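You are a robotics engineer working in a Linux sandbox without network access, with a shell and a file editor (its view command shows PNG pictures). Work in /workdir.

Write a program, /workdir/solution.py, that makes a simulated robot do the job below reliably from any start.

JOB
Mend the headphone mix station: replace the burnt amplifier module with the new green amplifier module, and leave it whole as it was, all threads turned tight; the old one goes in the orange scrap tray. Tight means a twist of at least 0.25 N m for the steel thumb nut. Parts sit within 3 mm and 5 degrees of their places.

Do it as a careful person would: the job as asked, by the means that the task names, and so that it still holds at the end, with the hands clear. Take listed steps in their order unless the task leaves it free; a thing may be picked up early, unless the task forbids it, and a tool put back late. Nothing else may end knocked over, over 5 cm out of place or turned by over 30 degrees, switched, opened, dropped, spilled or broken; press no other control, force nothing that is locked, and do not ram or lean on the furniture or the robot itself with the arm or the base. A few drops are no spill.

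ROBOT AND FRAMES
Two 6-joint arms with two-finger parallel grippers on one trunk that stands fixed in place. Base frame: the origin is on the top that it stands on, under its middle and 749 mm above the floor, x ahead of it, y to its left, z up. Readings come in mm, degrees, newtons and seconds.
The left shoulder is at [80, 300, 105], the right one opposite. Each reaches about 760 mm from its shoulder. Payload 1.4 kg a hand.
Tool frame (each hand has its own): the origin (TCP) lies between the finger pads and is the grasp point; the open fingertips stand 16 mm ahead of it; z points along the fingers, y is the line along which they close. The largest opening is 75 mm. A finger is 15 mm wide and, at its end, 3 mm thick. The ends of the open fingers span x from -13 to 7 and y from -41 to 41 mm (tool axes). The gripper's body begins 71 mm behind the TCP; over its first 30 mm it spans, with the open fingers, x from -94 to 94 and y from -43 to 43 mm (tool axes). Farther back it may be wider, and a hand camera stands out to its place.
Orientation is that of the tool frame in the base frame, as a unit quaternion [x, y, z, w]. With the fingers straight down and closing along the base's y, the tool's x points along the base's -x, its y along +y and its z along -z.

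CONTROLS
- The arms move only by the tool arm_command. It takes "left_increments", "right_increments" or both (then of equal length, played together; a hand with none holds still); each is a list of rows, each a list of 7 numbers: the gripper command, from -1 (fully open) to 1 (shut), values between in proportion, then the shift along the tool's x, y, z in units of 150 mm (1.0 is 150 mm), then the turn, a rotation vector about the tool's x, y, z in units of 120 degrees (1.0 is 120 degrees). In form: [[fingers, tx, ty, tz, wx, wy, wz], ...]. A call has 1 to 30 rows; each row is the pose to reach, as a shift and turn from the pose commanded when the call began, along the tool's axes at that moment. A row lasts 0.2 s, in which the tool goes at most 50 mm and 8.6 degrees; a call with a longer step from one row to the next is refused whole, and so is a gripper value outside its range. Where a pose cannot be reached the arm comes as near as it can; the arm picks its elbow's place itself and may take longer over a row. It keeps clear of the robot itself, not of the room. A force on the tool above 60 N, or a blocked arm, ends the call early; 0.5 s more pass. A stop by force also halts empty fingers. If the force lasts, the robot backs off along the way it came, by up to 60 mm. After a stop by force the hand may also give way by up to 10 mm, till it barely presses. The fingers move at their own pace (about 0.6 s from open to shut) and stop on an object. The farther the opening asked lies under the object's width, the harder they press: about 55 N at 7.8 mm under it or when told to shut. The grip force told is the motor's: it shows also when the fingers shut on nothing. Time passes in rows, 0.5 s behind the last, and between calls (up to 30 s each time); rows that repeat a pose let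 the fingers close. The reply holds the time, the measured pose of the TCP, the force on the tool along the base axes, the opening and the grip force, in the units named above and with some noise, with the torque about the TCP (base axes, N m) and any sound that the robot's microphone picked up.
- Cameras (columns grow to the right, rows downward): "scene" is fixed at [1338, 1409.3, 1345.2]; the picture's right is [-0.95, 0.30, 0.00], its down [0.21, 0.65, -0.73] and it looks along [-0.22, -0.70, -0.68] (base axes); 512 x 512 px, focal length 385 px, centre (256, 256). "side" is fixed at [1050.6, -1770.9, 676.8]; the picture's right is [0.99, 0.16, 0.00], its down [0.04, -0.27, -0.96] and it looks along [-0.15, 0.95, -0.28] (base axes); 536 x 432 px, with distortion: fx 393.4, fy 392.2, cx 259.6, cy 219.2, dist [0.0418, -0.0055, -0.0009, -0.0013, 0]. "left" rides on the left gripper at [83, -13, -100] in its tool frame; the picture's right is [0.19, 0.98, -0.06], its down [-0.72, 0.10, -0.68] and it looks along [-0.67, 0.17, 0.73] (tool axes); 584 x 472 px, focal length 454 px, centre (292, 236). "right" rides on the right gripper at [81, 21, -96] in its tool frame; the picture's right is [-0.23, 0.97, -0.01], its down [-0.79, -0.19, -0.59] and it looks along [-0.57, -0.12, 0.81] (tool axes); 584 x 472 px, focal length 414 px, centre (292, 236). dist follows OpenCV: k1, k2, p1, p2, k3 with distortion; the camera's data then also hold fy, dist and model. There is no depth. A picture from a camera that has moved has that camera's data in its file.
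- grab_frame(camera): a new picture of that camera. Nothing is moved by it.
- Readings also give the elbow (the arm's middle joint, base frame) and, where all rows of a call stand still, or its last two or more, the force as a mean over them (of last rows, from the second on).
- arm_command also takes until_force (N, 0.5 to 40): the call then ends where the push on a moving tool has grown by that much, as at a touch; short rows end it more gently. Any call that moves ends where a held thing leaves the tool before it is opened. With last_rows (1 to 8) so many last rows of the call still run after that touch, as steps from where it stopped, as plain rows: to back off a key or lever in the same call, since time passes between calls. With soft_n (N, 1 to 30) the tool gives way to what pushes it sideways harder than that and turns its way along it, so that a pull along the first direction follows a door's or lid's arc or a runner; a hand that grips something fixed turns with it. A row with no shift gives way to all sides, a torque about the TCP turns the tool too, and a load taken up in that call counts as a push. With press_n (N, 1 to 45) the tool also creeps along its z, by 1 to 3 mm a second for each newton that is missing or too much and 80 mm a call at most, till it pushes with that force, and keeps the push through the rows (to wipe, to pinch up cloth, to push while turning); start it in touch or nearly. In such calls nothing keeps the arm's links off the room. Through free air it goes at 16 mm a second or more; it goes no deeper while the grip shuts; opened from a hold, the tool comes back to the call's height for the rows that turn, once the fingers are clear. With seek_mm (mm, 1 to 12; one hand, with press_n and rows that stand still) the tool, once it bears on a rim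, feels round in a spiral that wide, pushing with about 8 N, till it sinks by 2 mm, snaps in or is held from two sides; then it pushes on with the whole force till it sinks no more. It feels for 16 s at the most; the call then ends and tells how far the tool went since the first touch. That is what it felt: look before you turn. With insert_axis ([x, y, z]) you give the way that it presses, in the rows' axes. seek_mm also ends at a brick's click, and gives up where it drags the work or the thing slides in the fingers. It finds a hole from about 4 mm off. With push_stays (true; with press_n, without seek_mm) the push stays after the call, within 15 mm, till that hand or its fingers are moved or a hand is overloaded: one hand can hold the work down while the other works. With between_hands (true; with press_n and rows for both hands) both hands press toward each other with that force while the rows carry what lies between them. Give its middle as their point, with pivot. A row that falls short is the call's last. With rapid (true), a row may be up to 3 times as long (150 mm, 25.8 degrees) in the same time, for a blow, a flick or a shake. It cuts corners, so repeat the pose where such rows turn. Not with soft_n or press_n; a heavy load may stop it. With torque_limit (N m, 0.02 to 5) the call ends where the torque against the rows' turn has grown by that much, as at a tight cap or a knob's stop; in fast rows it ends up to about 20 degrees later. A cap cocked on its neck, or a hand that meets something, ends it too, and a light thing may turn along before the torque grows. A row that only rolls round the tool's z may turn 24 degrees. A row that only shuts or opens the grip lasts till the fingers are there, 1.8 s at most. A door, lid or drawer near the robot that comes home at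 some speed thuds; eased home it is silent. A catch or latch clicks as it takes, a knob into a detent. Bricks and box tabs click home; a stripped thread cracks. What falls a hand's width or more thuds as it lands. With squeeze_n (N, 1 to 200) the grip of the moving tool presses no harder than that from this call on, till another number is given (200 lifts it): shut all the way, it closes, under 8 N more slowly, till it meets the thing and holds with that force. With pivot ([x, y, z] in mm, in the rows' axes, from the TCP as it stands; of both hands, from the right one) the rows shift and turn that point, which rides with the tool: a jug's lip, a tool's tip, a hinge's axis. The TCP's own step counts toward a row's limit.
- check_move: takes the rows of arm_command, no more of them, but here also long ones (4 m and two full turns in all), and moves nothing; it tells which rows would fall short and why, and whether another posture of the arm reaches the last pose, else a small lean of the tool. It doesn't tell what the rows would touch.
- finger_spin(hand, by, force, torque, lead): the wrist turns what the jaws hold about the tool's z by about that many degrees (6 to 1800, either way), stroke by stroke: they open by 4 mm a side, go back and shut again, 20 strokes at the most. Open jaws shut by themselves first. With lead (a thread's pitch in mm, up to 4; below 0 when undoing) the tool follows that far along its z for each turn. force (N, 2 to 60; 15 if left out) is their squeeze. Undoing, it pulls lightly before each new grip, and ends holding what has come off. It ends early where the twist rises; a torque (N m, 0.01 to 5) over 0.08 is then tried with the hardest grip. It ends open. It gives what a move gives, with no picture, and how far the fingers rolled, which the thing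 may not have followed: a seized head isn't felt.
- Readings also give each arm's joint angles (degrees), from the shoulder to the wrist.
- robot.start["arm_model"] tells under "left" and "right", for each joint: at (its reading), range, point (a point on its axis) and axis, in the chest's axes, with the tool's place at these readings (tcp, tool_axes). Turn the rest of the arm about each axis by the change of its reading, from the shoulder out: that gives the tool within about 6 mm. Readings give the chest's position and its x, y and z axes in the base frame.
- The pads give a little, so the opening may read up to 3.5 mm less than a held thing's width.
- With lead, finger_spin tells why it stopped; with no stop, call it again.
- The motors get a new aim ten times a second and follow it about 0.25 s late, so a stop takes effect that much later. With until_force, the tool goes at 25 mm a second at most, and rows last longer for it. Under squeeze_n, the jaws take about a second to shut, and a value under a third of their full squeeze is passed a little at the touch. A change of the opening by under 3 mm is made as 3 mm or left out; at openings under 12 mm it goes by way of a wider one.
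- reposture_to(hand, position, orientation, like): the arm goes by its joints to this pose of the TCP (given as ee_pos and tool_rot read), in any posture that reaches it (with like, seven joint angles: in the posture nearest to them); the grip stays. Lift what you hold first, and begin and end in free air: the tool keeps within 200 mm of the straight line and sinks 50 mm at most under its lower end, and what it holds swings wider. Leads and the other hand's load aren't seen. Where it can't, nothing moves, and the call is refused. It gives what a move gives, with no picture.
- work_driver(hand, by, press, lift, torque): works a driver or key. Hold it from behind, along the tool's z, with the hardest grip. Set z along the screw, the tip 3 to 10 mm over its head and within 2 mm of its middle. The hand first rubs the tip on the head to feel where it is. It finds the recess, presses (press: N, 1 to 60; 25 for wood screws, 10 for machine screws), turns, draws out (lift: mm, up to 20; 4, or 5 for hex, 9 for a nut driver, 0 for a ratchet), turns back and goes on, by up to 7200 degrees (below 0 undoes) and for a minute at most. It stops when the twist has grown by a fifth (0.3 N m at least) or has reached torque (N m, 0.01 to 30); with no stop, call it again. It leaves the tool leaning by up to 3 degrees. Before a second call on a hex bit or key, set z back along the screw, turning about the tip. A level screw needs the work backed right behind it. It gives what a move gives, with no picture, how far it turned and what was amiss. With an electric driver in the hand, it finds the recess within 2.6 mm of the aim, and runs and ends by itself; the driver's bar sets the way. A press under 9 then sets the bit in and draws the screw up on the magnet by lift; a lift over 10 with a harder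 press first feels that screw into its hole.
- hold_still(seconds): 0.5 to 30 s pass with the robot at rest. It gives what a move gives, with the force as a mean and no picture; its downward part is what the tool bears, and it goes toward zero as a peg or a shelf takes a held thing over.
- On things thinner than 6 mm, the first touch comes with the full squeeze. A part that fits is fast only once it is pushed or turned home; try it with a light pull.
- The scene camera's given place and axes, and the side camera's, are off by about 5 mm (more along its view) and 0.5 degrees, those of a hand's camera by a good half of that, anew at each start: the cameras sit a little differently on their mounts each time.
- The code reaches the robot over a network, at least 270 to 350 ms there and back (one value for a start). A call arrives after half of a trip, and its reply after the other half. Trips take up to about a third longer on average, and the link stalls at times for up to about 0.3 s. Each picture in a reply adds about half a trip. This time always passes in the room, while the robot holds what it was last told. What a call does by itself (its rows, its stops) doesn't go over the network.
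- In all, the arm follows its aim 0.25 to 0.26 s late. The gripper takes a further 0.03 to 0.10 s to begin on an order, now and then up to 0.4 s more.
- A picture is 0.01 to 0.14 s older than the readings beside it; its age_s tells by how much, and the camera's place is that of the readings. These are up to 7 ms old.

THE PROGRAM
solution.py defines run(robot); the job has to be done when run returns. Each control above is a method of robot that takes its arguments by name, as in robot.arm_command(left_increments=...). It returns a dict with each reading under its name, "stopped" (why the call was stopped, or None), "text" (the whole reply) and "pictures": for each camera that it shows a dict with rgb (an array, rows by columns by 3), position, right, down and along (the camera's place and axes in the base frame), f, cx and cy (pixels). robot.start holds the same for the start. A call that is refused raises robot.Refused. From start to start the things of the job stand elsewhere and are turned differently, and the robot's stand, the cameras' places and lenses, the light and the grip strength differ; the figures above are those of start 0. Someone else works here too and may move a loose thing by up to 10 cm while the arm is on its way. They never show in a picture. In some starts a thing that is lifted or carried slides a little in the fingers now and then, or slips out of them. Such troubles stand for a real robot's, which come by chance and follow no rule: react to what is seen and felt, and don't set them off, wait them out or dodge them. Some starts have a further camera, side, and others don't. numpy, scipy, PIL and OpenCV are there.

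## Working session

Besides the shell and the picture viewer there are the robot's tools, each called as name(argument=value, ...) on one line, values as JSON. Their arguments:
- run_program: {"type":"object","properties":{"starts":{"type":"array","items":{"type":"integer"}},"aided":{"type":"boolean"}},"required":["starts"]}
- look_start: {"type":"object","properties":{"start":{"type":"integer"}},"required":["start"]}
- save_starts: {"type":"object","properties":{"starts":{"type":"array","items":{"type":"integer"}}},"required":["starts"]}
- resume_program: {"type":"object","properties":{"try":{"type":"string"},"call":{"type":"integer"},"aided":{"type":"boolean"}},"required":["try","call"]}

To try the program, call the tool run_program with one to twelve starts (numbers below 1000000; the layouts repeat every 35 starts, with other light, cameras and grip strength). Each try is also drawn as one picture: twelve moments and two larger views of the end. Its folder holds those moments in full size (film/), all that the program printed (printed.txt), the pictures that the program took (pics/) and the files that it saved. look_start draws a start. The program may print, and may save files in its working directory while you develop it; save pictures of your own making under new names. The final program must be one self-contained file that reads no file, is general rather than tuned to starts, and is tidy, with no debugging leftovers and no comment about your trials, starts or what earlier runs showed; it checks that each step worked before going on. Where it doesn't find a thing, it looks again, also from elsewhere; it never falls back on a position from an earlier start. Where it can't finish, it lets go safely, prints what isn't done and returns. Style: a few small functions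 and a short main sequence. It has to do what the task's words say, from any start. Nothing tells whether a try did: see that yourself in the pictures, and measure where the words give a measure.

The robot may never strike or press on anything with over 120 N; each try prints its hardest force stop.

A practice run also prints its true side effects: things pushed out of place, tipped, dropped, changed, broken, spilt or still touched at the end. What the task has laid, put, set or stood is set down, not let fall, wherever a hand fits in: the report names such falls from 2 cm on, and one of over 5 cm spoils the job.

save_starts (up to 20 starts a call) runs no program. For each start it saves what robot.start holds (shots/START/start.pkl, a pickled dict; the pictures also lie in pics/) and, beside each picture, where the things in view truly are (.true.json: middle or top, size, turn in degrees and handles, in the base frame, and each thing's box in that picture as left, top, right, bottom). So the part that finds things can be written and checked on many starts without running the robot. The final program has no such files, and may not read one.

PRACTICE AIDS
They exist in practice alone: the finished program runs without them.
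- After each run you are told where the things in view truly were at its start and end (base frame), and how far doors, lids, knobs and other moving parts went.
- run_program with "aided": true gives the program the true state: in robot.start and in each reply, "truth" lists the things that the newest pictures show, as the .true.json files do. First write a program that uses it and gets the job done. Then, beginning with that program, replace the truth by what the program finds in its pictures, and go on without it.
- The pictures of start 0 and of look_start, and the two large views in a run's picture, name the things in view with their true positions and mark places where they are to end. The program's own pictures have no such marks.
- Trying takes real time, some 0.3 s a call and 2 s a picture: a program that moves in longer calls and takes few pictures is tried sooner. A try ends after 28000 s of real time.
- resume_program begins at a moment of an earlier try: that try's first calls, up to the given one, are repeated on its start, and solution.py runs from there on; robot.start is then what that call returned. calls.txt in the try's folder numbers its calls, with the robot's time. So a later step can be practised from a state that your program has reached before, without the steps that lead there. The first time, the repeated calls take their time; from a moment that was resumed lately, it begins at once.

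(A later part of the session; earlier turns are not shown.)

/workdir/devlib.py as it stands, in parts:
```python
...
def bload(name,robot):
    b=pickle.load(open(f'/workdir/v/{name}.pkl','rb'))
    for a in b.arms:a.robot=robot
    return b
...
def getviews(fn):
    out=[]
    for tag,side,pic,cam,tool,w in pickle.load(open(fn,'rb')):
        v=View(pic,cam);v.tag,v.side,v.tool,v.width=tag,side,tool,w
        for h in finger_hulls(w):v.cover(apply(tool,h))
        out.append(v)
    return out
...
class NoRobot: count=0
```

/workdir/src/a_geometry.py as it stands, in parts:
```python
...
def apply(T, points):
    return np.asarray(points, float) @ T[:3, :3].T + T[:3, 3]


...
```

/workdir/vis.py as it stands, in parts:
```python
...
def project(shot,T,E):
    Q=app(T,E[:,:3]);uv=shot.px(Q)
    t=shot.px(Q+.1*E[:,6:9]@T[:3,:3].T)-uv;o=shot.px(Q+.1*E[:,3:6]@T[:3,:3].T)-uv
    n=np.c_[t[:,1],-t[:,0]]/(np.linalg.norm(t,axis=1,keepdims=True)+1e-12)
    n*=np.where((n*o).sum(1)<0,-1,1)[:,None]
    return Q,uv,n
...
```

```bash
cd /workdir && cat src/f_bench.py devlib.py dev.py build.py fitcase.py solution.py
```

```text
# ------------------------------------------------------------------ planning

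REST = {"left": np.array([15, -30, 110, 70, 0, 0.]), "right": np.array([-15, -30, 110, 70, 0, 0.])}
FIXTURES = {"foot": (shift(0, 0, 40), np.array([50, 50, 70])), "pole": (shift(-30, 0, 400), np.array([42, 16, 400]))}
WEIGHT, HOLD = 13, 26  # of the station, and the push that holds it down
HOLD_POINTS = [(x, y, 0) for s in (-1, 1) for x, y in ((100 * s, 3), (75 * s, 3), (52 * s, 3), (52 * s, 26), (104 * s, -10))]
HOLD_POINTS += [(x, 21, 20) for x in (-21, 0, 21)]


def upright(T, half):
    """The box of these half sizes that stands on a pose."""
    return T @ shift(z=half[2]), np.array(half, float)


def pointing(swing, pitch, roll):
    """Tool orientation: straight down, rolled, then pitched outward in the direction swing."""
    return turn(2, swing) @ turn(1, -np.asarray(pitch)) @ turn(2, roll) @ DOWN


def grid(*axes):
    return np.array(list(itertools.product(*axes)), float).T


class Bench:
    """What is known of the table and the things on it, and the arms' ways among them."""

    def __init__(self, robot):
        self.calibration = Calibration()
        self.arms = left, right = [Arm(robot, side, self.calibration) for side in SHOULDER]
        left.other, right.other = right, left
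        self.knobs, self.nuts, self.closed = set(SHAFTS), {0, 1}, True
        self.things = {}
        self.random = np.random.default_rng(0)

    @property
    def station(self):
        return self.calibration.landmark("station")

    @property
    def table(self):
        return self.station[2, 3] - PLATE_TOP

    def boxes(self, skip=()):
        S = self.station
        boxes = {**FIXTURES, "case": upright(S @ shift(z=-PLATE_TOP), (110, 65, PLATE_TOP / 2))}
        if self.closed:
            boxes["meter"] = upright(S @ shift(0, 26), (30, 15, 10))
        for name, at in SHAFTS.items():
            boxes[name] = upright(S @ shift(*at), (10.5, 10.5, 11.5) if name in self.knobs else (3, 3, 8))
        for k, at in enumerate(STUDS):
            boxes[k] = upright(S @ shift(*at), (12, 12, 7.5) if k in self.nuts else (3, 3, 7.5))
        boxes.update(self.things)
        return [box for name, box in boxes.items() if name not in skip]

    def gap(self, arm, q, width=None, skip=(), alone=False):
        """The arm's clearance from everything, for one posture or many."""
        centres, radii = spheres(arm, q, width)
        gap = np.minimum(gap_to_boxes(centres, radii, self.boxes(skip)), gap_to_itself(centres, radii))
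        if "table" not in skip:
            gap = np.minimum(gap, (centres[..., 2] - radii).min(-1) - self.table)
        for true in (True, False) * (not alone):
            others = spheres(arm.other, arm.other.q, true=true)
            gap = np.minimum(gap, gap_to_spheres(*spheres(arm, q, width, true), *others) - 4 * true)
        return np.nan_to_num(gap, nan=-99)

    def route(self, arm, goal, margin):
        """Waypoints of a clear way to a posture, from two random trees that grow together; or None."""
        ends = np.array([arm.q, goal])
        end_gaps, least_slack = self.gap(arm, ends), min(slack(ends).min() - .1, 1)

        def advance(a, b):
            q = np.linspace(a, b, int(np.abs(b - a).max() / 1.5) + 2)
            wanted = np.minimum((end_gaps - 1.5 + .35 * np.abs(q[:, None] - ends).max(-1)).min(-1), margin)
            for k in range(0, len(q), 16):
                bad = (self.gap(arm, q[k:k + 16]) < wanted[k:k + 16]) | (slack(q[k:k + 16]) < least_slack)
                if bad.any():
                    return q[max(k + bad.argmax() - 3, 0)]
            return b

        def grow(tree, aim):
            branch = tree[norm((np.array([path[-1] for path in tree]) - aim) * (1, 1, 1, .6, .5, .3)).argmin()]
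            tree.append(branch + [advance(branch[-1], aim)])
            return tree[-1]

        trees = [[[end]] for end in ends]
        for k in range(200):
            aim = trees[k % 2][-1 if k % 3 else self.random.integers(len(trees[k % 2]))][-1]
            if k:
                aims = aim + self.random.normal((0, -2, 0, 0, 0, 0), 4 + k % 5 * min(k, 4), (24, 6))
                aim = aims[np.argmax(np.minimum(self.gap(arm, aims), 90) - 99 * (slack(aims) < 2))]
            first = grow(trees[k % 2], aim)
            second = grow(trees[1 - k % 2], first[-1])
            if np.array_equal(first[-1], second[-1]):
                path = (first + second[-2::-1])[::1 - k % 2 * 2]
                for _ in range(30 * (k > 0)):
                    i, pull = self.random.integers(1, len(path) - 1), self.random.choice([.3, .6, 1])
                    q = path[i] + pull * ((path[i - 1] + path[i + 1]) / 2 - path[i])
                    if all(np.array_equal(advance(path[j], q), q) for j in (i - 1, i + 1)):
                        path[i:i + 1] = [] if pull == 1 and len(path) > 3 else [q]
                return path[1:]

    def travel(self, arm, goal):
        for margin in (25, 35, 25, 14):
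            with contextlib.suppress(OutOfReach):
                if waypoints := self.route(arm, goal, margin):
                    return arm.follow(waypoints)
        raise Trouble(f"the {arm.side} arm finds no clear way")

    def rest(self, arm):
        if np.abs(arm.q - REST[arm.side]).max() > 5:
            self.travel(arm, REST[arm.side])

    def ease(self, arm, poses, width, skip=(), rise=35):
        """How comfortably the arm takes these poses and rises from them; below 0 it cannot."""
        low, high = arm.joints(poses), arm.joints(shift(z=rise) @ poses)
        room = np.minimum(slack(low), slack(high)) - 2
        ok = np.flatnonzero(room > 0)
        gap = np.full(len(poses), -99.)
        gap[ok] = np.minimum(*(self.gap(arm, q[ok], width, skip, alone=True) for q in (low, high)))
        return np.where(gap > 0, np.minimum(room, 12) + np.minimum(gap, 4), -99)

    def plan_hold(self, arm, grasps, merits, at, points, width):
        """Chooses one of the arm's grasps and a posture in which the other hand holds the station down."""
        holder, S = arm.other, self.station
        points = np.array(points, float)
        tips = [WEIGHT * edge + HOLD * (edge - s * points[:, k]) for k, edge in enumerate((105, 60)) for s in (-1, 1)]
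        levers = [edge - s * at[k] for k, edge in enumerate((105, 60)) for s in (-1, 1)]
        bearable = np.min(np.array(tips).T / levers, 1)
        index, swing, pitch, roll = grid(range(len(points)), (-50, -25, 0, 25, 50), (0, 12, 22, 32, 42), range(-100, 101, 25))
        index = index.astype(int)
        places = apply(S, points[index])
        away = places - SHOULDER[holder.side]
        poses = pointing(np.degrees(np.arctan2(away[:, 1], away[:, 0])) + swing, pitch, roll)
        poses[:, :3, 3] = places - TIP * poses[:, :3, 2] + np.outer(np.abs(poses[:, 2, 0]) * 6.5, (0, 0, 1))
        ease = self.ease(holder, shift(z=6) @ poses, 0, rise=20)
        q = holder.joints(poses)
        wrist = frames(holder.side, q)[3][:, :3, 3]
        bend = HOLD * np.degrees(norm((wrist - places)[:, :2]) / 1e4 + 1e-2)
        merit = ease / 2 + np.minimum(bearable[index], 24) * 2 - np.maximum(bend - 22, 0) * 2 - (points[index, 2] > 0) * 3
        ok = np.flatnonzero((ease > 0) & (bend < 36))
        ok = ok[np.argsort(-merit[ok])[:700]]
        if not len(ok):
            return -999, None, None
        hold = spheres(holder, q[ok], 0)
        best = -999, None, None
        for grasp, worth in zip(grasps, merits):
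            swept = [spheres(arm, arm.joints(shift(z=rise) @ grasp), width) for rise in (0, 35)]
            gap = np.minimum(*(gap_to_spheres(*hold, *balls) for balls in swept))
            total = merit[ok] + worth + np.minimum(gap, 25) - 100 * (gap < 10)
            if total.max() > best[0]:
                best = total.max(), grasp, poses[ok[total.argmax()]]
                self.why = gap[total.argmax()], bend[ok[total.argmax()]], bearable[index[ok[total.argmax()]]], points[index[ok[total.argmax()]]], pitch[ok[total.argmax()]]
        return best


import sys;sys.path.insert(0,'/workdir')
from sol import *
import pickle,os
from dev import Rec,loadrec
np.set_printoptions(suppress=True,precision=2,linewidth=220)
def hand(az=0,pitch=0,roll=0,p=(0,0,0)): return shift(*p)@turn(2,az)@turn(1,-pitch)@turn(2,roll)@DOWN
def sh(a,t,S=None,r=None):
    T=a.tool if S is None else inv(S)@a.tool
    print(t,T[:3,3],log6(T@DOWN)[3:],'F',a.force,'w',a.width,*([(r['stopped'] or '')[:110],[l for l in r['text'].split('\n') if not l.startswith(('left_','right_','chest','t:','stops so','stopped in')) and 'joints allow' not in l] or ''] if r else []))
def sight(a,model,wide=False,name='station'):
    v=a.look();T=a.calibration.landmark(name);best=None
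    for rot in((-4,0,4) if wide else (0,)):
        for dz in((-8,0,8) if wide else (0,)):
            r=v.slide(model,v.camera@exp6([0,0,dz,0,0,rot])@inv(v.camera)@T,90 if wide else 21)
            if best is None or r[0]>best[0]:best=r
    m=v.fit(model,best[1],[10,10,10,5,5,5],(12,8,6,4,3,3))
    if m.share>.5: a.calibration.update(a.side,a.q,name,inv(a.tool)@m.T,m.information)
    if m.share<.7 or wide: print('sight',round(m.share,2),m.count,log6(inv(T)@m.T))
    return a.calibration.landmark(name)
def setup(robot):
    c=Calibration();L,R=Arm(robot,'left',c),Arm(robot,'right',c);L.other,R.other=R,L
    return c,L,R
def save(name,*objs):
    rs=[o.robot for o in objs if isinstance(o,Arm)]
    for o in objs:
        if isinstance(o,Arm):o.robot=None
    pickle.dump(objs,open(f'/workdir/v/{name}.pkl','wb'))
    for o in objs:
        if isinstance(o,Arm):o.robot=rs[0]
    print('saved',name,'at call',rs[0].count)
def load(name,robot):
    objs=pickle.load(open(f'/workdir/v/{name}.pkl','rb'))
    for o in objs:
        if isinstance(o,Arm):o.robot=robot
    return objs
def bsave(name,b):
    r=b.arms[0].robot
    for a in b.arms:a.robot=None
    pickle.dump(b,open(f'/workdir/v/{name}.pkl','wb'))
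    for a in b.arms:a.robot=r
    print('saved',name,'at call',r.count)
def bload(name,robot):
    b=pickle.load(open(f'/workdir/v/{name}.pkl','rb'))
    for a in b.arms:a.robot=robot
    return b
def hold(b,H):
    pass
class Replay:
    "feeds n recorded replies, then goes live"
    def __init__(s,robot,fn,n):
        s._r=robot;s._rec=loadrec(fn);s.start=s._rec[0][2];s._n=n;s._i=0;s.Refused=robot.Refused
    def __getattr__(s,n):
        def g(**k):
            if s._i<s._n:
                s._i+=1;m,kk,r=s._rec[s._i];assert m==n,(s._i,m,n);return r
            return getattr(s._r,n)(**k)
        return g
def arc(b,a,at,z0,z1,y0,y1,**k):
    ys=np.linspace(y0,y1,int(abs(y1-y0)/8)+2);zs=np.linspace(z0,z1,len(ys))
    return a.joints(np.array([b.station@shift(*at)@shift(z=z)@turn(2,y)@DOWN for y,z in zip(ys,zs)]))
def sweep(a,N,z0,z1,y0,y1,pace):
    n=int(abs(y1-y0)/pace)+2;t=np.r_[0,np.cumsum(np.r_[.5,np.ones(n-2),.5])]/(n-1)
    return a.joints(np.array([N@shift(z=z0+s*(z1-z0))@turn(2,y0+s*(y1-y0))@DOWN for s in t]))
def span(b,a,N,z,skip,w=36):
    ys=np.arange(0,360,5);ok=np.tile(b.ease(a,N@shift(z=z)@turn(2,ys)@DOWN,w,skip,15)>0,2)
    run=np.array([np.argmin(np.r_[ok[k:k+43],0]) for k in range(72)]);k=run.argmax()
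    return ys[k],ys[k]+5*(run[k]-1)
def setdown(b,a,P,w):
    b.travel(a,a.joints(shift(z=25)@P));a.straight(shift(z=-5)@P,free=False);sh(a,'set',P@DOWN)
    a.send([a.bent(0,a.q)]);a.grip(w);a.load=None;a.straight(shift(z=30)@P)
def bestyaw(b,a,P,w,skip=(),ys=np.arange(0,360,10)):
    G=P@turn(2,ys)@DOWN;e=b.ease(a,G,w,skip)-np.abs(np.nan_to_num(a.joints(G)[:,5]-a.q[5]))/30;print('ease',e.max());return G[e.argmax()]
def getviews(fn):
    out=[]
    for tag,side,pic,cam,tool,w in pickle.load(open(fn,'rb')):
        v=View(pic,cam);v.tag,v.side,v.tool,v.width=tag,side,tool,w
        for h in finger_hulls(w):v.cover(apply(tool,h))
        out.append(v)
    return out
def snapper(views):
    def snap(a,tag):
        v=a.look();views.append((tag,a.side,dict(rgb=v.rgb,f=v.f,cx=v.centre[0]+.5,cy=v.centre[1]+.5),v.camera,a.tool,a.width));return v
    return snap
def rect(v,T,z,xr,yr,s=4,gridstep=10):
    X,Y=np.meshgrid(np.arange(xr[0],xr[1],1/s),np.arange(yr[1],yr[0],-1/s))
    uv=v.project(apply(T,np.stack([X,Y,0*X+z],-1)));im=cv2.remap(v.rgb[...,::-1].copy(),*uv.astype(np.float32).transpose(2,0,1),cv2.INTER_CUBIC)
    if gridstep:
        for x in range(-200,200,gridstep):
            for y in range(-200,200,gridstep):
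                cv2.circle(im,(int((x-xr[0])*s),int((yr[1]-y)*s)),2 if x%50==0 and y%50==0 else 1,(0,0,255) if x and y else (255,255,0),-1)
    return im
def draw(v,model,T,s=2,im=None,col=(255,0,255)):
    if im is None: im=cv2.resize(v.rgb[...,::-1],None,fx=s,fy=s,interpolation=cv2.INTER_CUBIC)
    e,uv,n=v.outline(model,inv(v.camera)@T)
    for p in uv[v.shows(uv)]:cv2.circle(im,tuple(int(x) for x in ((p+.5)*s-.5)*16),16,col,-1,cv2.LINE_AA,4)
    return im
def tri(obs):
    A=np.zeros((3,3));B=np.zeros(3);R=[]
    for v,T,uv in obs:
        C=inv(T)@v.camera;d=C[:3,:3]@np.r_[(np.array(uv)-v.centre)/v.f,1];d/=norm(d);P=np.eye(3)-np.outer(d,d);A+=P;B+=P@C[:3,3];R.append((P,C[:3,3]))
    x=np.linalg.solve(A,B);return x,np.round([norm(P@(x-c)) for P,c in R],1)
def bundle(views,Ts,make,p0,psig,sig=(2,2,2,.5,.5,.5),reaches=(8,5,4,3,3,3)):
    "joint fit of the dimensions p and one pose per view"
    p=np.array(p0,float);n=len(p);T0=list(Ts);Ts=list(Ts);N=n+6*len(views)
    for reach in reaches:
        A=np.zeros((N,N));g=np.zeros(N);A[:n,:n]=np.diag(1/np.square(psig));g[:n]=(np.array(p0)-p)/np.square(psig);sh=[]
        for i,(v,T) in enumerate(zip(views,Ts)):
            C=inv(v.camera)@T;e,uv,nr=v.outline(make(p),C);s=v.shows(uv);e,uv,nr=e[s],uv[s],nr[s]
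            off,st=v.edge_offsets(uv,nr,e[:,9:],reach);J=np.zeros((len(e),N))
            for k in range(n):
                e2=make(p+.01*np.eye(n)[k])(inv(C)[:3,3]);d=norm(e[:,None,:6]-e2[:,:6]);j=d.argmin(1)
                J[:,k]=((v.pixel(apply(C,e2[j,:3]))-uv)*nr).sum(1)/.01*(d.min(1)<.1)
            for k in range(6):J[:,n+6*i+k]=((v.pixel(apply(C@exp6(.01*np.eye(6)[k]),e[:,:3]))-uv)*nr).sum(1)/.01
            w=np.clip((st-.03)/.12,0,1)*np.clip(1-(off/(reach*(1 if reach>3 else .6)))**2,0,1)**2
            A+=J.T@(J*w[:,None]);g+=J.T@(w*off);k=np.arange(6)+n+6*i;A[k,k]+=1/np.square(sig);g[k]-=log6(inv(T0[i])@T)/np.square(sig)
            sh.append(((abs(off)<1)&(st>.05)).mean())
        d=np.linalg.solve(A,g);p+=d[:n];Ts=[T@exp6(d[n+6*i:n+6*i+6]) for i,T in enumerate(Ts)]
    print('p',p,'\nsd',np.sqrt(np.diag(np.linalg.inv(A)))[:n],'\nshare',np.round(sh,2));return p,Ts
class NoRobot: count=0
import numpy as np, cv2, pickle
from scipy.spatial.transform import Rotation as Rot
DOWN=np.array([[-1.,0,0],[0,1,0],[0,0,-1]])
def rz(d): return Rot.from_euler('z',d,degrees=True).as_matrix()
def ry(d): return Rot.from_euler('y',d,degrees=True).as_matrix()
def rx(d): return Rot.from_euler('x',d,degrees=True).as_matrix()
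def ori(yaw=0,pitch=0,roll=0):
    "yaw about base z, pitch outward, roll about the tool's own axis (seen from above ccw)"
    return rz(yaw)@ry(-pitch)@rz(roll)@DOWN
class Kin:
    def __init__(s,model,chest):
        s.at=np.array(model['at']);s.rng=np.array(model['range']);s.pt=np.array(model['point'])+chest;s.ax=np.array(model['axis'])
        s.tcp=np.array(model['tcp'])+chest;s.R0=np.array(model['tool_axes']).T
        s.J=[0,1,3,4,5,6]
    def fk(s,q):
        R=np.eye(3);t=np.zeros(3);axs=[];pts=[]
        for i in s.J:
            a=s.ax[i]/np.linalg.norm(s.ax[i])
            axs.append(R@a);pts.append(R@s.pt[i]+t)
            Ri=cv2.Rodrigues(a*np.radians(q[i]-s.at[i]))[0]
            t=t+R@(s.pt[i]-Ri@s.pt[i]);R=R@Ri
        return R@s.tcp+t,R@s.R0,np.array(axs),np.array(pts)
    def ik(s,p,R,q0=None):
        az=np.degrees(np.arctan2(p[1]-s.pt[0][1],p[0]-s.pt[0][0]))*s.ax[0][2]
        q=np.array([az,20,0,90,60,90,0.]) if q0 is None else np.array(q0,float)
        for it in range(60):
            pp,RR,axs,pts=s.fk(q)
            e=np.r_[p-pp,200*Rot.from_matrix(R@RR.T).as_rotvec()]
            if np.linalg.norm(e)<0.05:break
            Jm=np.vstack([np.cross(axs,pp-pts).T,200*axs.T])
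            dq=np.degrees(np.linalg.solve(Jm.T@Jm+100*np.eye(6),Jm.T@e))
            q[s.J]+=dq*min(1,25/np.abs(dq).max())
        m=np.minimum(q-s.rng[:,0],s.rng[:,1]-q)[s.J]
        return q,np.linalg.norm(e),m.min()
class Arm:
    def __init__(s,robot,side):
        s.r=robot;s.side=side;s.last=robot.start;s.g=-1.0
        if 'arm_model' in robot.start: s.kin=Kin(robot.start['arm_model'][side],np.array(robot.start['chest position']))
    @property
    def p(s): return np.array(s.last[s.side+'_ee_pos'])
    @property
    def R(s): return Rot.from_quat(s.last[s.side+'_tool_rot']).as_matrix()
    def rows(s,rows,**k):
        s.last=s.r.arm_command(**{s.side+'_increments':rows},**k);return s.last
    def delta(s,dp,rv=(0,0,0),step=30,astep=7,hold=1,**k):
        dp=np.array(dp,float);rv=np.array(rv,float)
        n=max(1,int(np.ceil(max(np.linalg.norm(dp)/step,np.linalg.norm(rv)/astep))))
        rows=[[s.g,*(dp*f/150),*(rv*f/120)] for f in [(i+1)/n for i in range(n)]+[1]*hold]
        return s.rows([[float(x) for x in r] for r in rows[:30]],**k)
    def go(s,p,R=None,**k):
        R=s.R if R is None else R
        return s.delta(s.R.T@(np.array(p)-s.p),np.degrees(Rot.from_matrix(s.R.T@R).as_rotvec()),**k)
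    def pic(s,name=None):
        r=s.r.grab_frame(camera=s.side); s.last=r if s.side+'_ee_pos' in r else s.last
        return r
class Rec:
    "records all calls"
    def __init__(s,robot,name='rec.pkl'):
        s.count=0;s._r=robot;s.start=robot.start;s.Refused=robot.Refused;s._f=open(name,'wb');pickle.dump(('start',{},dict(robot.start)),s._f);s._f.flush()
    def __getattr__(s,n):
        f=getattr(s._r,n)
        def g(**k):
            r=f(**k);s.count+=1;pickle.dump((n,k,dict(r)),s._f);s._f.flush();return r
        return g
def loadrec(fn):
    out=[]
    with open(fn,'rb') as f:
        while True:
            try: out.append(pickle.load(f))
            except EOFError: return out
import glob
open('/workdir/sol.py','w').write(''.join(open(f).read() for f in sorted(glob.glob('/workdir/src/*.py'))).rstrip()+'\n')
import sys;sys.path.insert(0,'/workdir')
from devlib import *
from m import mont
V=getviews('v/views_open.pkl')[2:8];b=bload('open',NoRobot());S=b.station@shift(0,1.5)
PCB,TR,TAN=(30,85,40),(90,170,100),(170,150,110)
def stripe(a,b,w,colour,n):
    d=np.subtract(b,a);out=np.array([-d[1],d[0],0])/norm(d)
    return np.vstack([line(a+s*w/2*out,b+s*w/2*out,s*out,colour,n) for s in(-1,1)])
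def make(p):
    zr,t,zp,rp,zb,y1,y2,w,zres,ya,yb,yc,wr,ztip,rt,zs,rs,L,W,lr,rsh=p
    tc,rc=contrast(TR,PCB),contrast(TAN,PCB)
    f=[rectangle((0,0,zr),L,W,step=6),rectangle((0,0,zr),220-2*t,130-2*t,step=9)]
    for s in(-1,1):
        f+=[stripe((s*14,y1,zb),(s*83,y1,zb),w,tc,12),stripe((s*8,y2,zb),(s*38,y2,zb),w,tc,4)]
        for x in(45,60):
            for y in(ya,yb,yc):f.append(rectangle((s*x,y,zres),lr,wr,rc,5))
    for x in range(-84,85,42):f.append(stripe((x,-22,zb),(x,-8 if abs(x)==42 else -2,zb),w,tc,5))
    f=np.vstack(f)
    def model(eye):
        e=[f]
        for at in SHAFTS.values():
            e+=[circle(at+(0,0,zp),rp,n=16),facing(circle(at+(0,0,ztip),rt,n=10),eye,-1),flanks(eye,at,rsh,-6,0,n=2)]
        for at in STUDS:e+=[facing(circle(at+(0,0,zs),rs,n=10),eye,-1)]
        return unhidden(np.vstack(e),eye,[(*at[:2],r,lo,hi) for at in SHAFTS.values() for r,lo,hi in((8.8,-30,-8.8),(3,-8,13))]+[(*at[:2],6,-30,-3) for at in STUDS],
          [((-17,7,-30),(17,41,-6))]+[(np.minimum(s*np.array(a),s*np.array(c))*(1,1,0)+(0,0,-43),np.maximum(s*np.array(a),s*np.array(c))*(1,1,0)+(0,0,-4)) for s in(-1,1) for a,c in(((107,-65,0),(110,65,0)),((-110,62,0),(110,65,0)))])
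    return model
p0=[-3,3,-8,9,-30,-.5,-3,1.2,-28.5,52,45,-6,3,15,2.6,5,2.6,220,130,9,3.7]
Ts=[v.fit(make(p0),S,[3,3,3,1,1,1]).T for v in V]
p,Ts=bundle(V,Ts,make,p0,[.01]+[2]*20)
for T in Ts:print(log6(inv(S)@T))
pickle.dump(Ts,open('v/Ts_open.pkl','wb'))
cv2.imwrite('v/o.png',np.vstack([draw(V[5],make(p),Ts[5])[:720],rect(V[2],Ts[2],p[4],(-116.8,116.8),(-45,65),5)[:,:1168]]))
import sys,os; sys.path.insert(0,'/workdir')
from devlib import *
def run(robot):
    robot=Rec(robot);robot.count=447;b=bload('plateup',robot);L,R=b.arms;b.closed=False;views=[]
    def snap(a,tag):
        v=a.look();views.append((tag,a.side,dict(rgb=v.rgb,f=v.f,cx=v.centre[0]+.5,cy=v.centre[1]+.5),v.camera,a.tool,a.width))
    inhand=inv(R.tool)@shift(z=43)@b.station
    R.load=np.array([[*apply(inhand,(x,y,3)),8] for x in range(-105,106,30) for y in (-60,-20,20,60)])
    P=bestyaw(b,R,level(280,-440,b.table+3,0)@shift(0,26,19.5),44,['table'],np.array([0,180]))
    # side view of the held plate by the other hand
    for p,az,pitch in (((300,-20,80),-85,20),):
        try:b.travel(L,L.joints(hand(az,pitch,0,p)));snap(L,'watch')
        except Trouble as e:print(e)
    b.rest(L)
    b.travel(R,R.joints(shift(z=25)@P));R.straight(shift(z=-12)@P,free=False);sh(R,'set',P@DOWN)
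    R.send([R.bent(0,R.q)]);R.grip(44);R.load=None;b.notes['plate']=R.tool;R.straight(shift(z=40)@P);snap(R,'plate')
    b.things['plate']=upright(level(280,-440,b.table,0),(110,65,12))
    for x,z,yaw in ((0,110,180),(0,60,180),(0,60,-90),(-30,70,-130),(30,70,-40),(0,35,-90)):
        try:b.travel(R,R.joints(b.station@shift(x,0,z)@turn(2,yaw)@DOWN));snap(R,'case')
        except Trouble as e:print(e)
    for p,az,roll in (((300,270,130),0,0),((336,318,60),0,0),((336,318,60),0,48),((336,318,60),0,-42),((218,227,70),-25,60)):
        try:b.travel(L,L.joints(hand(az,0,roll,p)));snap(L,'spare')
        except Trouble as e:print(e)
    b.rest(L);pickle.dump(views,open('/workdir/v/views_open.pkl','wb'));bsave('open',b)
```

```bash
cd /workdir && cat m.py tab2.py plan_test.py && python tab2.py | head -50 && ls shots | wc -l && cat shots/0/pics/*left*.true.json | head -80
```

```text
import sys,cv2,numpy as np,os
def mont(out,files,n=None,scale=1):
    ims=[cv2.imread(f) if isinstance(f,str) else f for f in files]
    if scale!=1: ims=[cv2.resize(i,None,fx=scale,fy=scale,interpolation=cv2.INTER_CUBIC if scale>1 else cv2.INTER_AREA) for i in ims]
    h=max(i.shape[0] for i in ims); w=max(i.shape[1] for i in ims)
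    n=n or (3 if len(ims)>4 else min(2,len(ims)))
    o=np.zeros((h*((len(ims)+n-1)//n),w*n,3),np.uint8)
    for k,i in enumerate(ims):
        i=i.copy()
        if isinstance(files[k],str): cv2.putText(i,files[k][-30:-4],(5,14),0,0.45,(0,255,255),1)
        o[k//n*h:k//n*h+i.shape[0],k%n*w:k%n*w+i.shape[1]]=i
    cv2.imwrite(out,o)
if __name__=='__main__':
    mont(sys.argv[1],sys.argv[2:],int(os.environ.get('N',0)) or None,float(os.environ.get('S',1)))
import json,glob,os,pickle
def layouts():
  out={}
  for s in sorted(int(x) for x in os.listdir('shots')):
    D={}
    for f in glob.glob(f'shots/{s}/pics/*.true.json'):
        for t in json.load(open(f))['things']:
            if 'centre' in t: D[t['name']]=t
    if D: out[s]=D
  return out
if __name__=='__main__':
  for s,D in layouts().items():
    def g(n):
        t=D.get(n)
        if not t: return '-'
        return '%d,%d,%d'%tuple(t['centre'])+' y%d'%(t.get('yaw') or 0)+(' t%d'%t['tilt'] if t.get('tilt') else '')
    print(s,'| S',g('mix station case'),'| M',g('green amplifier module'),'| T',g('orange scrap tray'),'| B',g('grey spares board'))
from devlib import *
import tab2,time
class Fake:
    def __init__(s,n): s.start=pickle.load(open(f'/workdir/shots/{n}/start.pkl','rb'))
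def bench(n,D):
    b=Bench(Fake(n));t=D['mix station case'];b.calibration.loosen('station',[0]*4,level(*(np.array(t['centre'])+[0,0,14]),t['yaw']));return b
if __name__=='__main__':
  print(forward('left',REST['left']))
  for n,D in tab2.layouts().items():
    if n not in(0,5,13,49,16,20,23,29,26):continue
    b=bench(n,D);out=[];t0=time.time()
    for name,at in SHAFTS.items():
        res=[]
        for arm in b.arms:
            yaw,pitch=grid(range(0,360,15),(0,-12,12,-25,25))
            G=b.station@shift(*at)@turn(2,yaw)@shift(z=9)@turn(1,pitch)@shift(z=11)@DOWN
            m=b.ease(arm,G,32,skip=[name]);m=np.where(m>0,m-np.abs(pitch)/2,-99);k=np.argsort(-m)[:14];k=k[m[k]>-50]
            if len(k):
                r=b.plan_hold(arm,G[k],m[k],at,HOLD_POINTS,32)
                if r[1] is not None:res.append((round(r[0]),arm.side[0],round(tilt_of(r[1]@DOWN)),*[np.round(x).astype(int).tolist() for x in b.why]))
        out.append(max(res));b.knobs.discard(name)
    print(n,round(time.time()-t0),*out,sep='\n   ')
0 | S 244,-215,20 y85 | M 336,318,12 y138 | T 218,227,11 y-89 | B 255,248,-1 y105
1 | S 301,-195,21 y-93 | M 22,-535,7 y157 t40 | T 206,-527,12 y15 | B 146,-541,0 y-84
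2 | S 261,-26,28 y89 | M 408,167,11 y72 | T 218,222,19 y174 | B 281,229,7 y90
3 | S 295,-134,23 y121 | M 396,252,15 y-133 | T 256,215,14 y105 | B 305,215,2 y86
4 | S 327,-43,23 y89 | M 362,171,6 y97 | T 237,220,14 y180 | B 268,232,2 y106
5 | S 339,-200,26 y58 | M 424,338,9 y-111 | T 295,280,17 y-109 | B 313,250,5 y87
6 | S 236,-84,22 y125 | M 381,285,14 y14 | T 227,240,13 y89 | B 282,259,1 y98
7 | S 234,-207,25 y-100 | M 98,-580,8 y-177 | T 215,-442,16 y56 | B 170,-486,4 y-88
8 | S 289,-7,23 y113 | M 432,220,15 y58 | T 274,225,14 y12 | B 327,235,2 y86
9 | S 279,-213,22 y-74 | M 37,-467,13 y89 t21 | T 172,-488,13 y-87 | B 130,-492,1 y-86
10 | S 222,-127,23 y-61 | M 140,-596,15 y-54 | T 219,-557,14 y93 | B 169,-543,2 y-88
11 | S 301,-166,22 y-136 | M 107,-544,14 y-74 t21 | T 175,-571,13 y90 | B 125,-571,1 y-90
12 | S 353,22,25 y75 | M 456,228,8 y-144 t21 | T 277,242,16 y82 | B 323,243,4 y82
13 | S 169,25,22 y93 | M - | T 255,286,13 y17 | B 287,277,1 y69
15 | S 218,-105,23 y54 | M 462,218,15 y140 | T 324,285,14 y178 | B 366,278,2 y85
16 | S 373,98,23 y97 | M 421,309,15 y63 | T 285,385,14 y95 | B 332,368,2 y90
17 | S 339,34,22 y44 | M 384,312,14 y-95 | T 248,278,13 y168 | B 300,267,1 y83
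18 | S 322,-180,20 y78 | M 288,340,3 y163 t21 | T 198,199,11 y-33 | B 253,246,-1 y102
19 | S 203,-107,27 y92 | M 337,286,19 y16 | T 210,237,18 y101 | B 254,232,6 y93
20 | S 279,-217,20 y-53 | M 81,-523,11 y-140 t21 | T 156,-486,11 y109 | B 113,-483,-1 y-88
21 | S 220,16,23 y70 | M 352,240,15 y-105 | T 215,257,14 y-18 | B 264,278,2 y96
22 | S 345,-164,20 y49 | M 479,233,12 y-128 | T 360,211,11 y-35 | B 386,182,-1 y87
23 | S 247,-193,27 y-103 | M 53,-606,10 y91 t21 | T 268,-525,18 y159 | B 183,-539,6 y-88
24 | S 291,-98,27 y-22 | M 38,-502,19 y128 | T 165,-577,18 y-77 | B 125,-564,6 y-94
25 | S 192,-7,28 y101 | M 419,303,11 y-13 | T 307,224,19 y160 | B 371,216,7 y67
26 | S 343,-46,27 y23 | M 394,331,19 y-6 | T 279,329,18 y87 | B 319,281,6 y90
27 | S 339,-16,21 y88 | M 452,258,4 y91 | T 276,342,12 y172 | B 334,335,0 y94
28 | S 240,-113,24 y26 | M 354,258,18 y-89 | T 273,270,15 y10 | B 299,257,3 y91
29 | S 213,-89,28 y-179 | M 326,299,20 y137 | T 252,254,19 y-87 | B 294,243,7 y85
30 | S 207,-13,27 y21 | M 382,188,19 y-79 | T 227,233,18 y127 | B 277,230,6 y86
31 | S 316,-1,29 y132 | M 349,314,21 y178 | T 287,245,20 y102 | B 332,258,8 y96
32 | S 263,-39,27 y20 | M 381,265,19 y-9 | T 272,239,18 y-57 | B 321,231,6 y80
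33 | S 201,-33,28 y-147 | M 97,-494,21 y22 t5 | T 248,-474,19 y94 | B 189,-469,7 y-87
34 | S 324,-1,22 y84 | M 300,256,14 y116 | T 223,211,13 y-169 | B 265,211,1 y79
35 | S 244,-215,20 y85 | M 336,318,12 y138 | T 218,227,11 y-89 | B 255,248,-1 y105
36 | S 301,-195,21 y-93 | M 14,-528,7 y-22 t90 | T 206,-527,12 y15 | B 146,-541,0 y-84
49 | S 403,-17,21 y55 | M 423,359,13 y-134 t21 | T 270,219,12 y-142 | B 355,294,0 y104
37
{"time_s": 0.0, "things": [{"name": "mix station case", "centre": [244.0, -215.0, 20.0], "size": [220.0, 130.0, 58.0], "yaw": 85.0, "tilt": 0, "foot_top_z": [-9.0, 49.0]}, {"name": "mix station faceplate", "centre": [244.0, -215.0, 42.0], "size": [220.0, 130.0, 23.0], "yaw": 85.0, "tilt": 0, "foot_top_z": [31.0, 54.0]}, {"name": "green amplifier module", "centre": [336.0, 318.0, 12.0], "size": [30.0, 30.0, 24.0], "yaw": 138.0, "tilt": 0, "foot_top_z": [0.0, 24.0]}, {"name": "steel thumb nut", "centre": [203.0, -298.0, 41.0], "size": [24.0, 24.0, 15.0], "yaw": 85.0, "tilt": 0, "foot_top_z": [34.0, 49.0]}, {"name": "steel thumb nut", "centre": [218.0, -127.0, 41.0], "size": [24.0, 24.0, 15.0], "yaw": 85.0, "tilt": 0, "foot_top_z": [34.0, 49.0]}, {"name": "red level knob", "centre": [269.0, -302.0, 46.0], "size": [23.0, 23.0, 22.0], "yaw": 85.0, "tilt": 0, "foot_top_z": [35.0, 57.0]}, {"name": "yellow level knob", "centre": [273.0, -260.0, 46.0], "size": [23.0, 23.0, 22.0], "yaw": 85.0, "tilt": 0, "foot_top_z": [35.0, 57.0]}, {"name": "green level knob", "centre": [276.0, -218.0, 46.0], "size": [23.0, 23.0, 22.0], "yaw": 85.0, "tilt": 0, "foot_top_z": [35.0, 57.0]}, {"name": "blue level knob", "centre": [280.0, -176.0, 46.0], "size": [23.0, 23.0, 22.0], "yaw": 85.0, "tilt": 0, "foot_top_z": [35.0, 57.0]}, {"name": "white level knob", "centre": [283.0, -134.0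, 46.0], "size": [23.0, 23.0, 22.0], "yaw": 85.0, "tilt": 0, "foot_top_z": [35.0, 57.0]}, {"name": "orange scrap tray", "top": [218.0, 227.0, 4.0], "size": [80.0, 80.0], "yaw": -89.0}, {"name": "grey spares board", "centre": [255.0, 248.0, -1.0], "size": [130.0, 220.0, 16.0], "yaw": 105.0, "tilt": 0, "foot_top_z": [-9.0, 7.0]}, {"name": "orange scrap tray", "centre": [218.0, 227.0, 11.0], "size": [90.0, 90.0, 22.0], "yaw": -89.0, "tilt": 0, "foot_top_z": [0.0, 22.0]}, {"name": "blue album cassette", "centre": [237.0, -356.0, -272.0], "size": [109.0, 17.0, 70.0], "yaw": -172.0, "tilt": 0, "foot_top_z": [-307.0, -237.0]}, {"name": "black stylus scale", "centre": [275.0, 219.0, -296.0], "size": [66.0, 36.0, 22.0], "yaw": 98.0, "tilt": 0, "foot_top_z": [-307.0, -285.0]}, {"name": "pink polishing cloth", "centre": [95.0, -600.0, 9.0], "corners": [[192.0, -581.0, -9.0], [72.0, -485.0, 6.0], [3.0, -545.0, -9.0], [110.0, -711.0, -8.0]], "top_z": 47.0, "own_corners": [[110.0, -711.0, -8.0], [89.0, -618.0, -9.0], [3.0, -545.0, -9.0], [192.0, -581.0, -9.0]], "lies_open": 0.32}]}
```

```bash
cd /workdir && cat > t2.py <<'E'
from devlib import *
V=getviews('v/views_open.pkl')
ims=[v.rgb[...,::-1] for v in V]
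print([(i,v.tag) for i,v in enumerate(V)])
sel=[1,3,7,8,9,12]
cv2.imwrite('v/o.png',np.vstack([np.hstack([ims[i] for i in sel[:3]]),np.hstack([ims[i] for i in sel[3:]])]))
E
python t2.py
```

```text
[(0, 'watch'), (1, 'plate'), (2, 'case'), (3, 'case'), (4, 'case'), (5, 'case'), (6, 'case'), (7, 'case'), (8, 'spare'), (9, 'spare'), (10, 'spare'), (11, 'spare'), (12, 'spare')]
```

View /workdir/v/o.png

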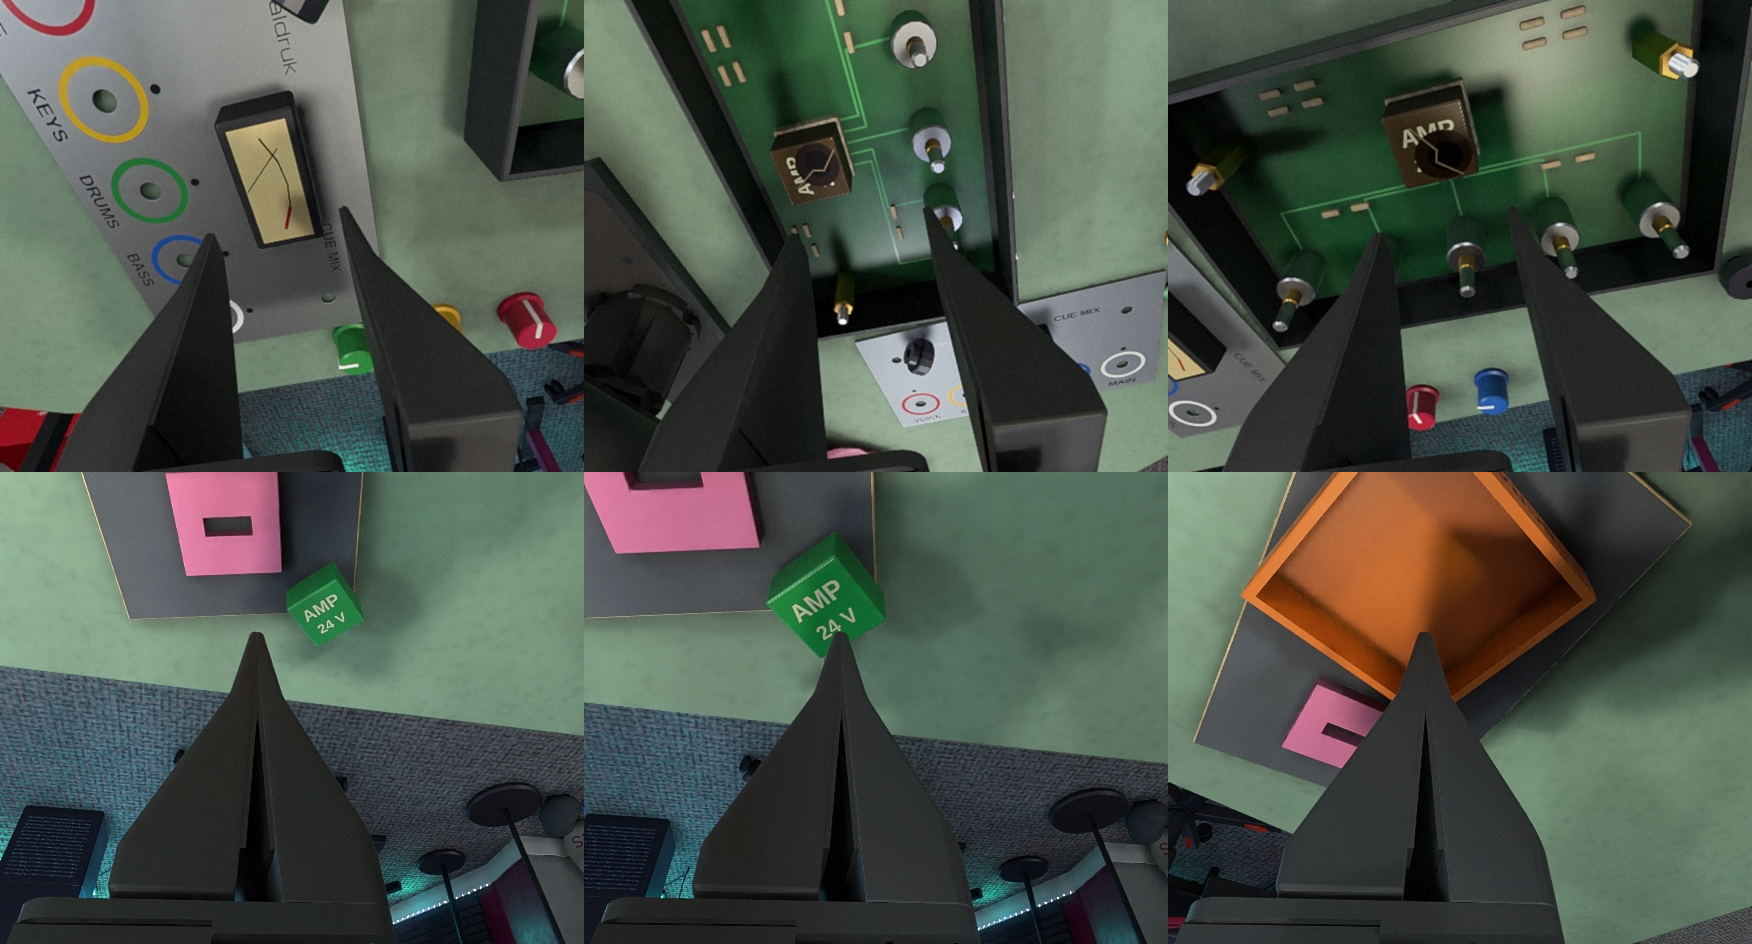

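```bash
cd /workdir && python fitcase.py && cat > t2.py <<'E'
from devlib import *
V=getviews('v/views_open.pkl')
b=bload('open',NoRobot());print(b.table,b.station,b.notes,b.things.keys(),b.knobs,b.nuts)
ims=[]
for v in V[8:12]:
    c=v.project([[336,318,12]])[0].astype(int);print(c)
    ims.append(cv2.resize(v.rgb[max(c[1]-90,0):max(c[1]-90,0)+180,c[0]-90:c[0]+90,::-1],None,fx=2.5,fy=2.5,interpolation=cv2.INTER_CUBIC))
ims2=[]
for v in (V[3],V[4],V[5],V[7]):
    c=v.project(apply(b.station,[[0,24,-12]]))[0].astype(int);print(c)
    ims2.append(cv2.resize(v.rgb[max(c[1]-75,0):max(c[1]-75,0)+150,c[0]-75:c[0]+75,::-1],None,fx=3,fy=3,interpolation=cv2.INTER_CUBIC))
cv2.imwrite('v/o.png',np.vstack([np.hstack(ims),np.hstack(ims2)]))
E
python t2.py
```

```text
p [ -3.     3.1   -7.94   8.69 -30.3   -1.05  -3.46   1.47 -27.76  51.85  44.89  -5.77   2.59  15.42   2.18   6.88   2.08 219.04 129.3    8.5    3.38] 
sd [0.01 0.05 0.11 0.03 0.11 0.05 0.07 0.05 0.13 0.07 0.07 0.07 0.07 0.2  0.1  0.28 0.13 0.17 0.11 0.1  0.05] 
share [0.92 0.91 0.94 0.95 0.91 0.89]
[ 1.03  0.28 -0.51 -0.02 -0.11  0.67]
[-0.44 -0.35 -0.91 -0.05 -0.07  0.44]
[ 0.78  0.01 -0.63 -0.01 -0.24  0.75]
[-0.83  0.58 -0.16 -0.07 -0.14  0.39]
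[ 0.89 -0.44 -0.33 -0.29 -0.38  0.79]
[-0.4  -0.31 -0.33 -0.09 -0.18  0.29]
-7.470942139289043 [[   0.1    -1.      0.    233.94]
 [   1.      0.1     0.   -223.08]
 [   0.      0.      1.     35.53]
 [   0.      0.      0.      1.  ]] {'red': (array([[  0.,   1.,  -0., -84.],
       [  1.,  -0.,  -0., -32.],
       [ -0.,   0.,  -1.,  21.],
       [  0.,   0.,   0.,   1.]]), array([[  -1.  ,    0.  ,    0.  ,  400.39],
       [   0.  ,    1.  ,   -0.  , -300.16],
       [  -0.  ,   -0.  ,   -1.  ,    7.92],
       [   0.  ,    0.  ,    0.  ,    1.  ]])), 'yellow': (array([[  1.,  -0.,  -0., -42.],
       [ -0.,  -1.,   0., -32.],
       [ -0.,   0.,  -1.,  21.],
       [  0.,   0.,   0.,   1.]]), array([[  -1.  ,   -0.  ,   -0.  ,  399.48],
       [  -0.  ,    1.  ,    0.  , -349.68],
       [   0.  ,    0.  ,   -1.  ,    8.79],
       [   0.  ,    0.  ,    0.  ,    1.  ]])), 'green': (array([[  1.,  -0.,  -0.,  -0.],
       [ -0.,  -1.,   0., -32.],
       [ -0.,   0.,  -1.,  21.],
       [  0.,   0.,   0.,   1.]]), array([[  -1.  ,   -0.01,   -0.  ,  400.08],
       [  -0.01,    1.  ,   -0.01, -399.74],
       [   0.  ,   -0.01,   -1.  ,    9.28],
       [   0.  ,    0.  ,    0.  ,    1.  ]])), 'blue': (array([[  0.97,   0.26,  -0.  ,  42.  ],
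       [  0.26,  -0.97,  -0.  , -32.  ],
       [ -0.  ,   0.  ,  -1.  ,  21.  ],
       [  0.  ,   0.  ,   0.  ,   1.  ]]), array([[  -1.  ,   -0.  ,    0.  ,  399.42],
       [  -0.  ,    1.  ,   -0.  , -249.83],
       [  -0.  ,   -0.  ,   -1.  ,   10.82],
       [   0.  ,    0.  ,    0.  ,    1.  ]])), 'white': (array([[  0.5 ,   0.87,  -0.  ,  84.  ],
       [  0.87,  -0.5 ,  -0.  , -32.  ],
       [ -0.  ,   0.  ,  -1.  ,  21.  ],
       [  0.  ,   0.  ,   0.  ,   1.  ]]), array([[  -1.  ,    0.  ,    0.  ,  398.53],
       [   0.  ,    1.  ,    0.  , -200.25],
       [  -0.  ,    0.  ,   -1.  ,   11.46],
       [   0.  ,    0.  ,    0.  ,    1.  ]])), 'plate': array([[  -1.  ,   -0.  ,   -0.  ,  278.78],
       [  -0.  ,    1.  ,   -0.  , -418.8 ],
       [   0.  ,   -0.  ,   -1.  ,   15.73],
       [   0.  ,    0.  ,    0.  ,    1.  ]])} dict_keys(['red', 'yellow', 'green', 'blue', 'white', 'n1', 'n0', 'plate']) set() set()
[330 130]
[247 123]
[258 121]
[252 116]
[230 165]
[263 114]
[276  65]
[266 143]
```

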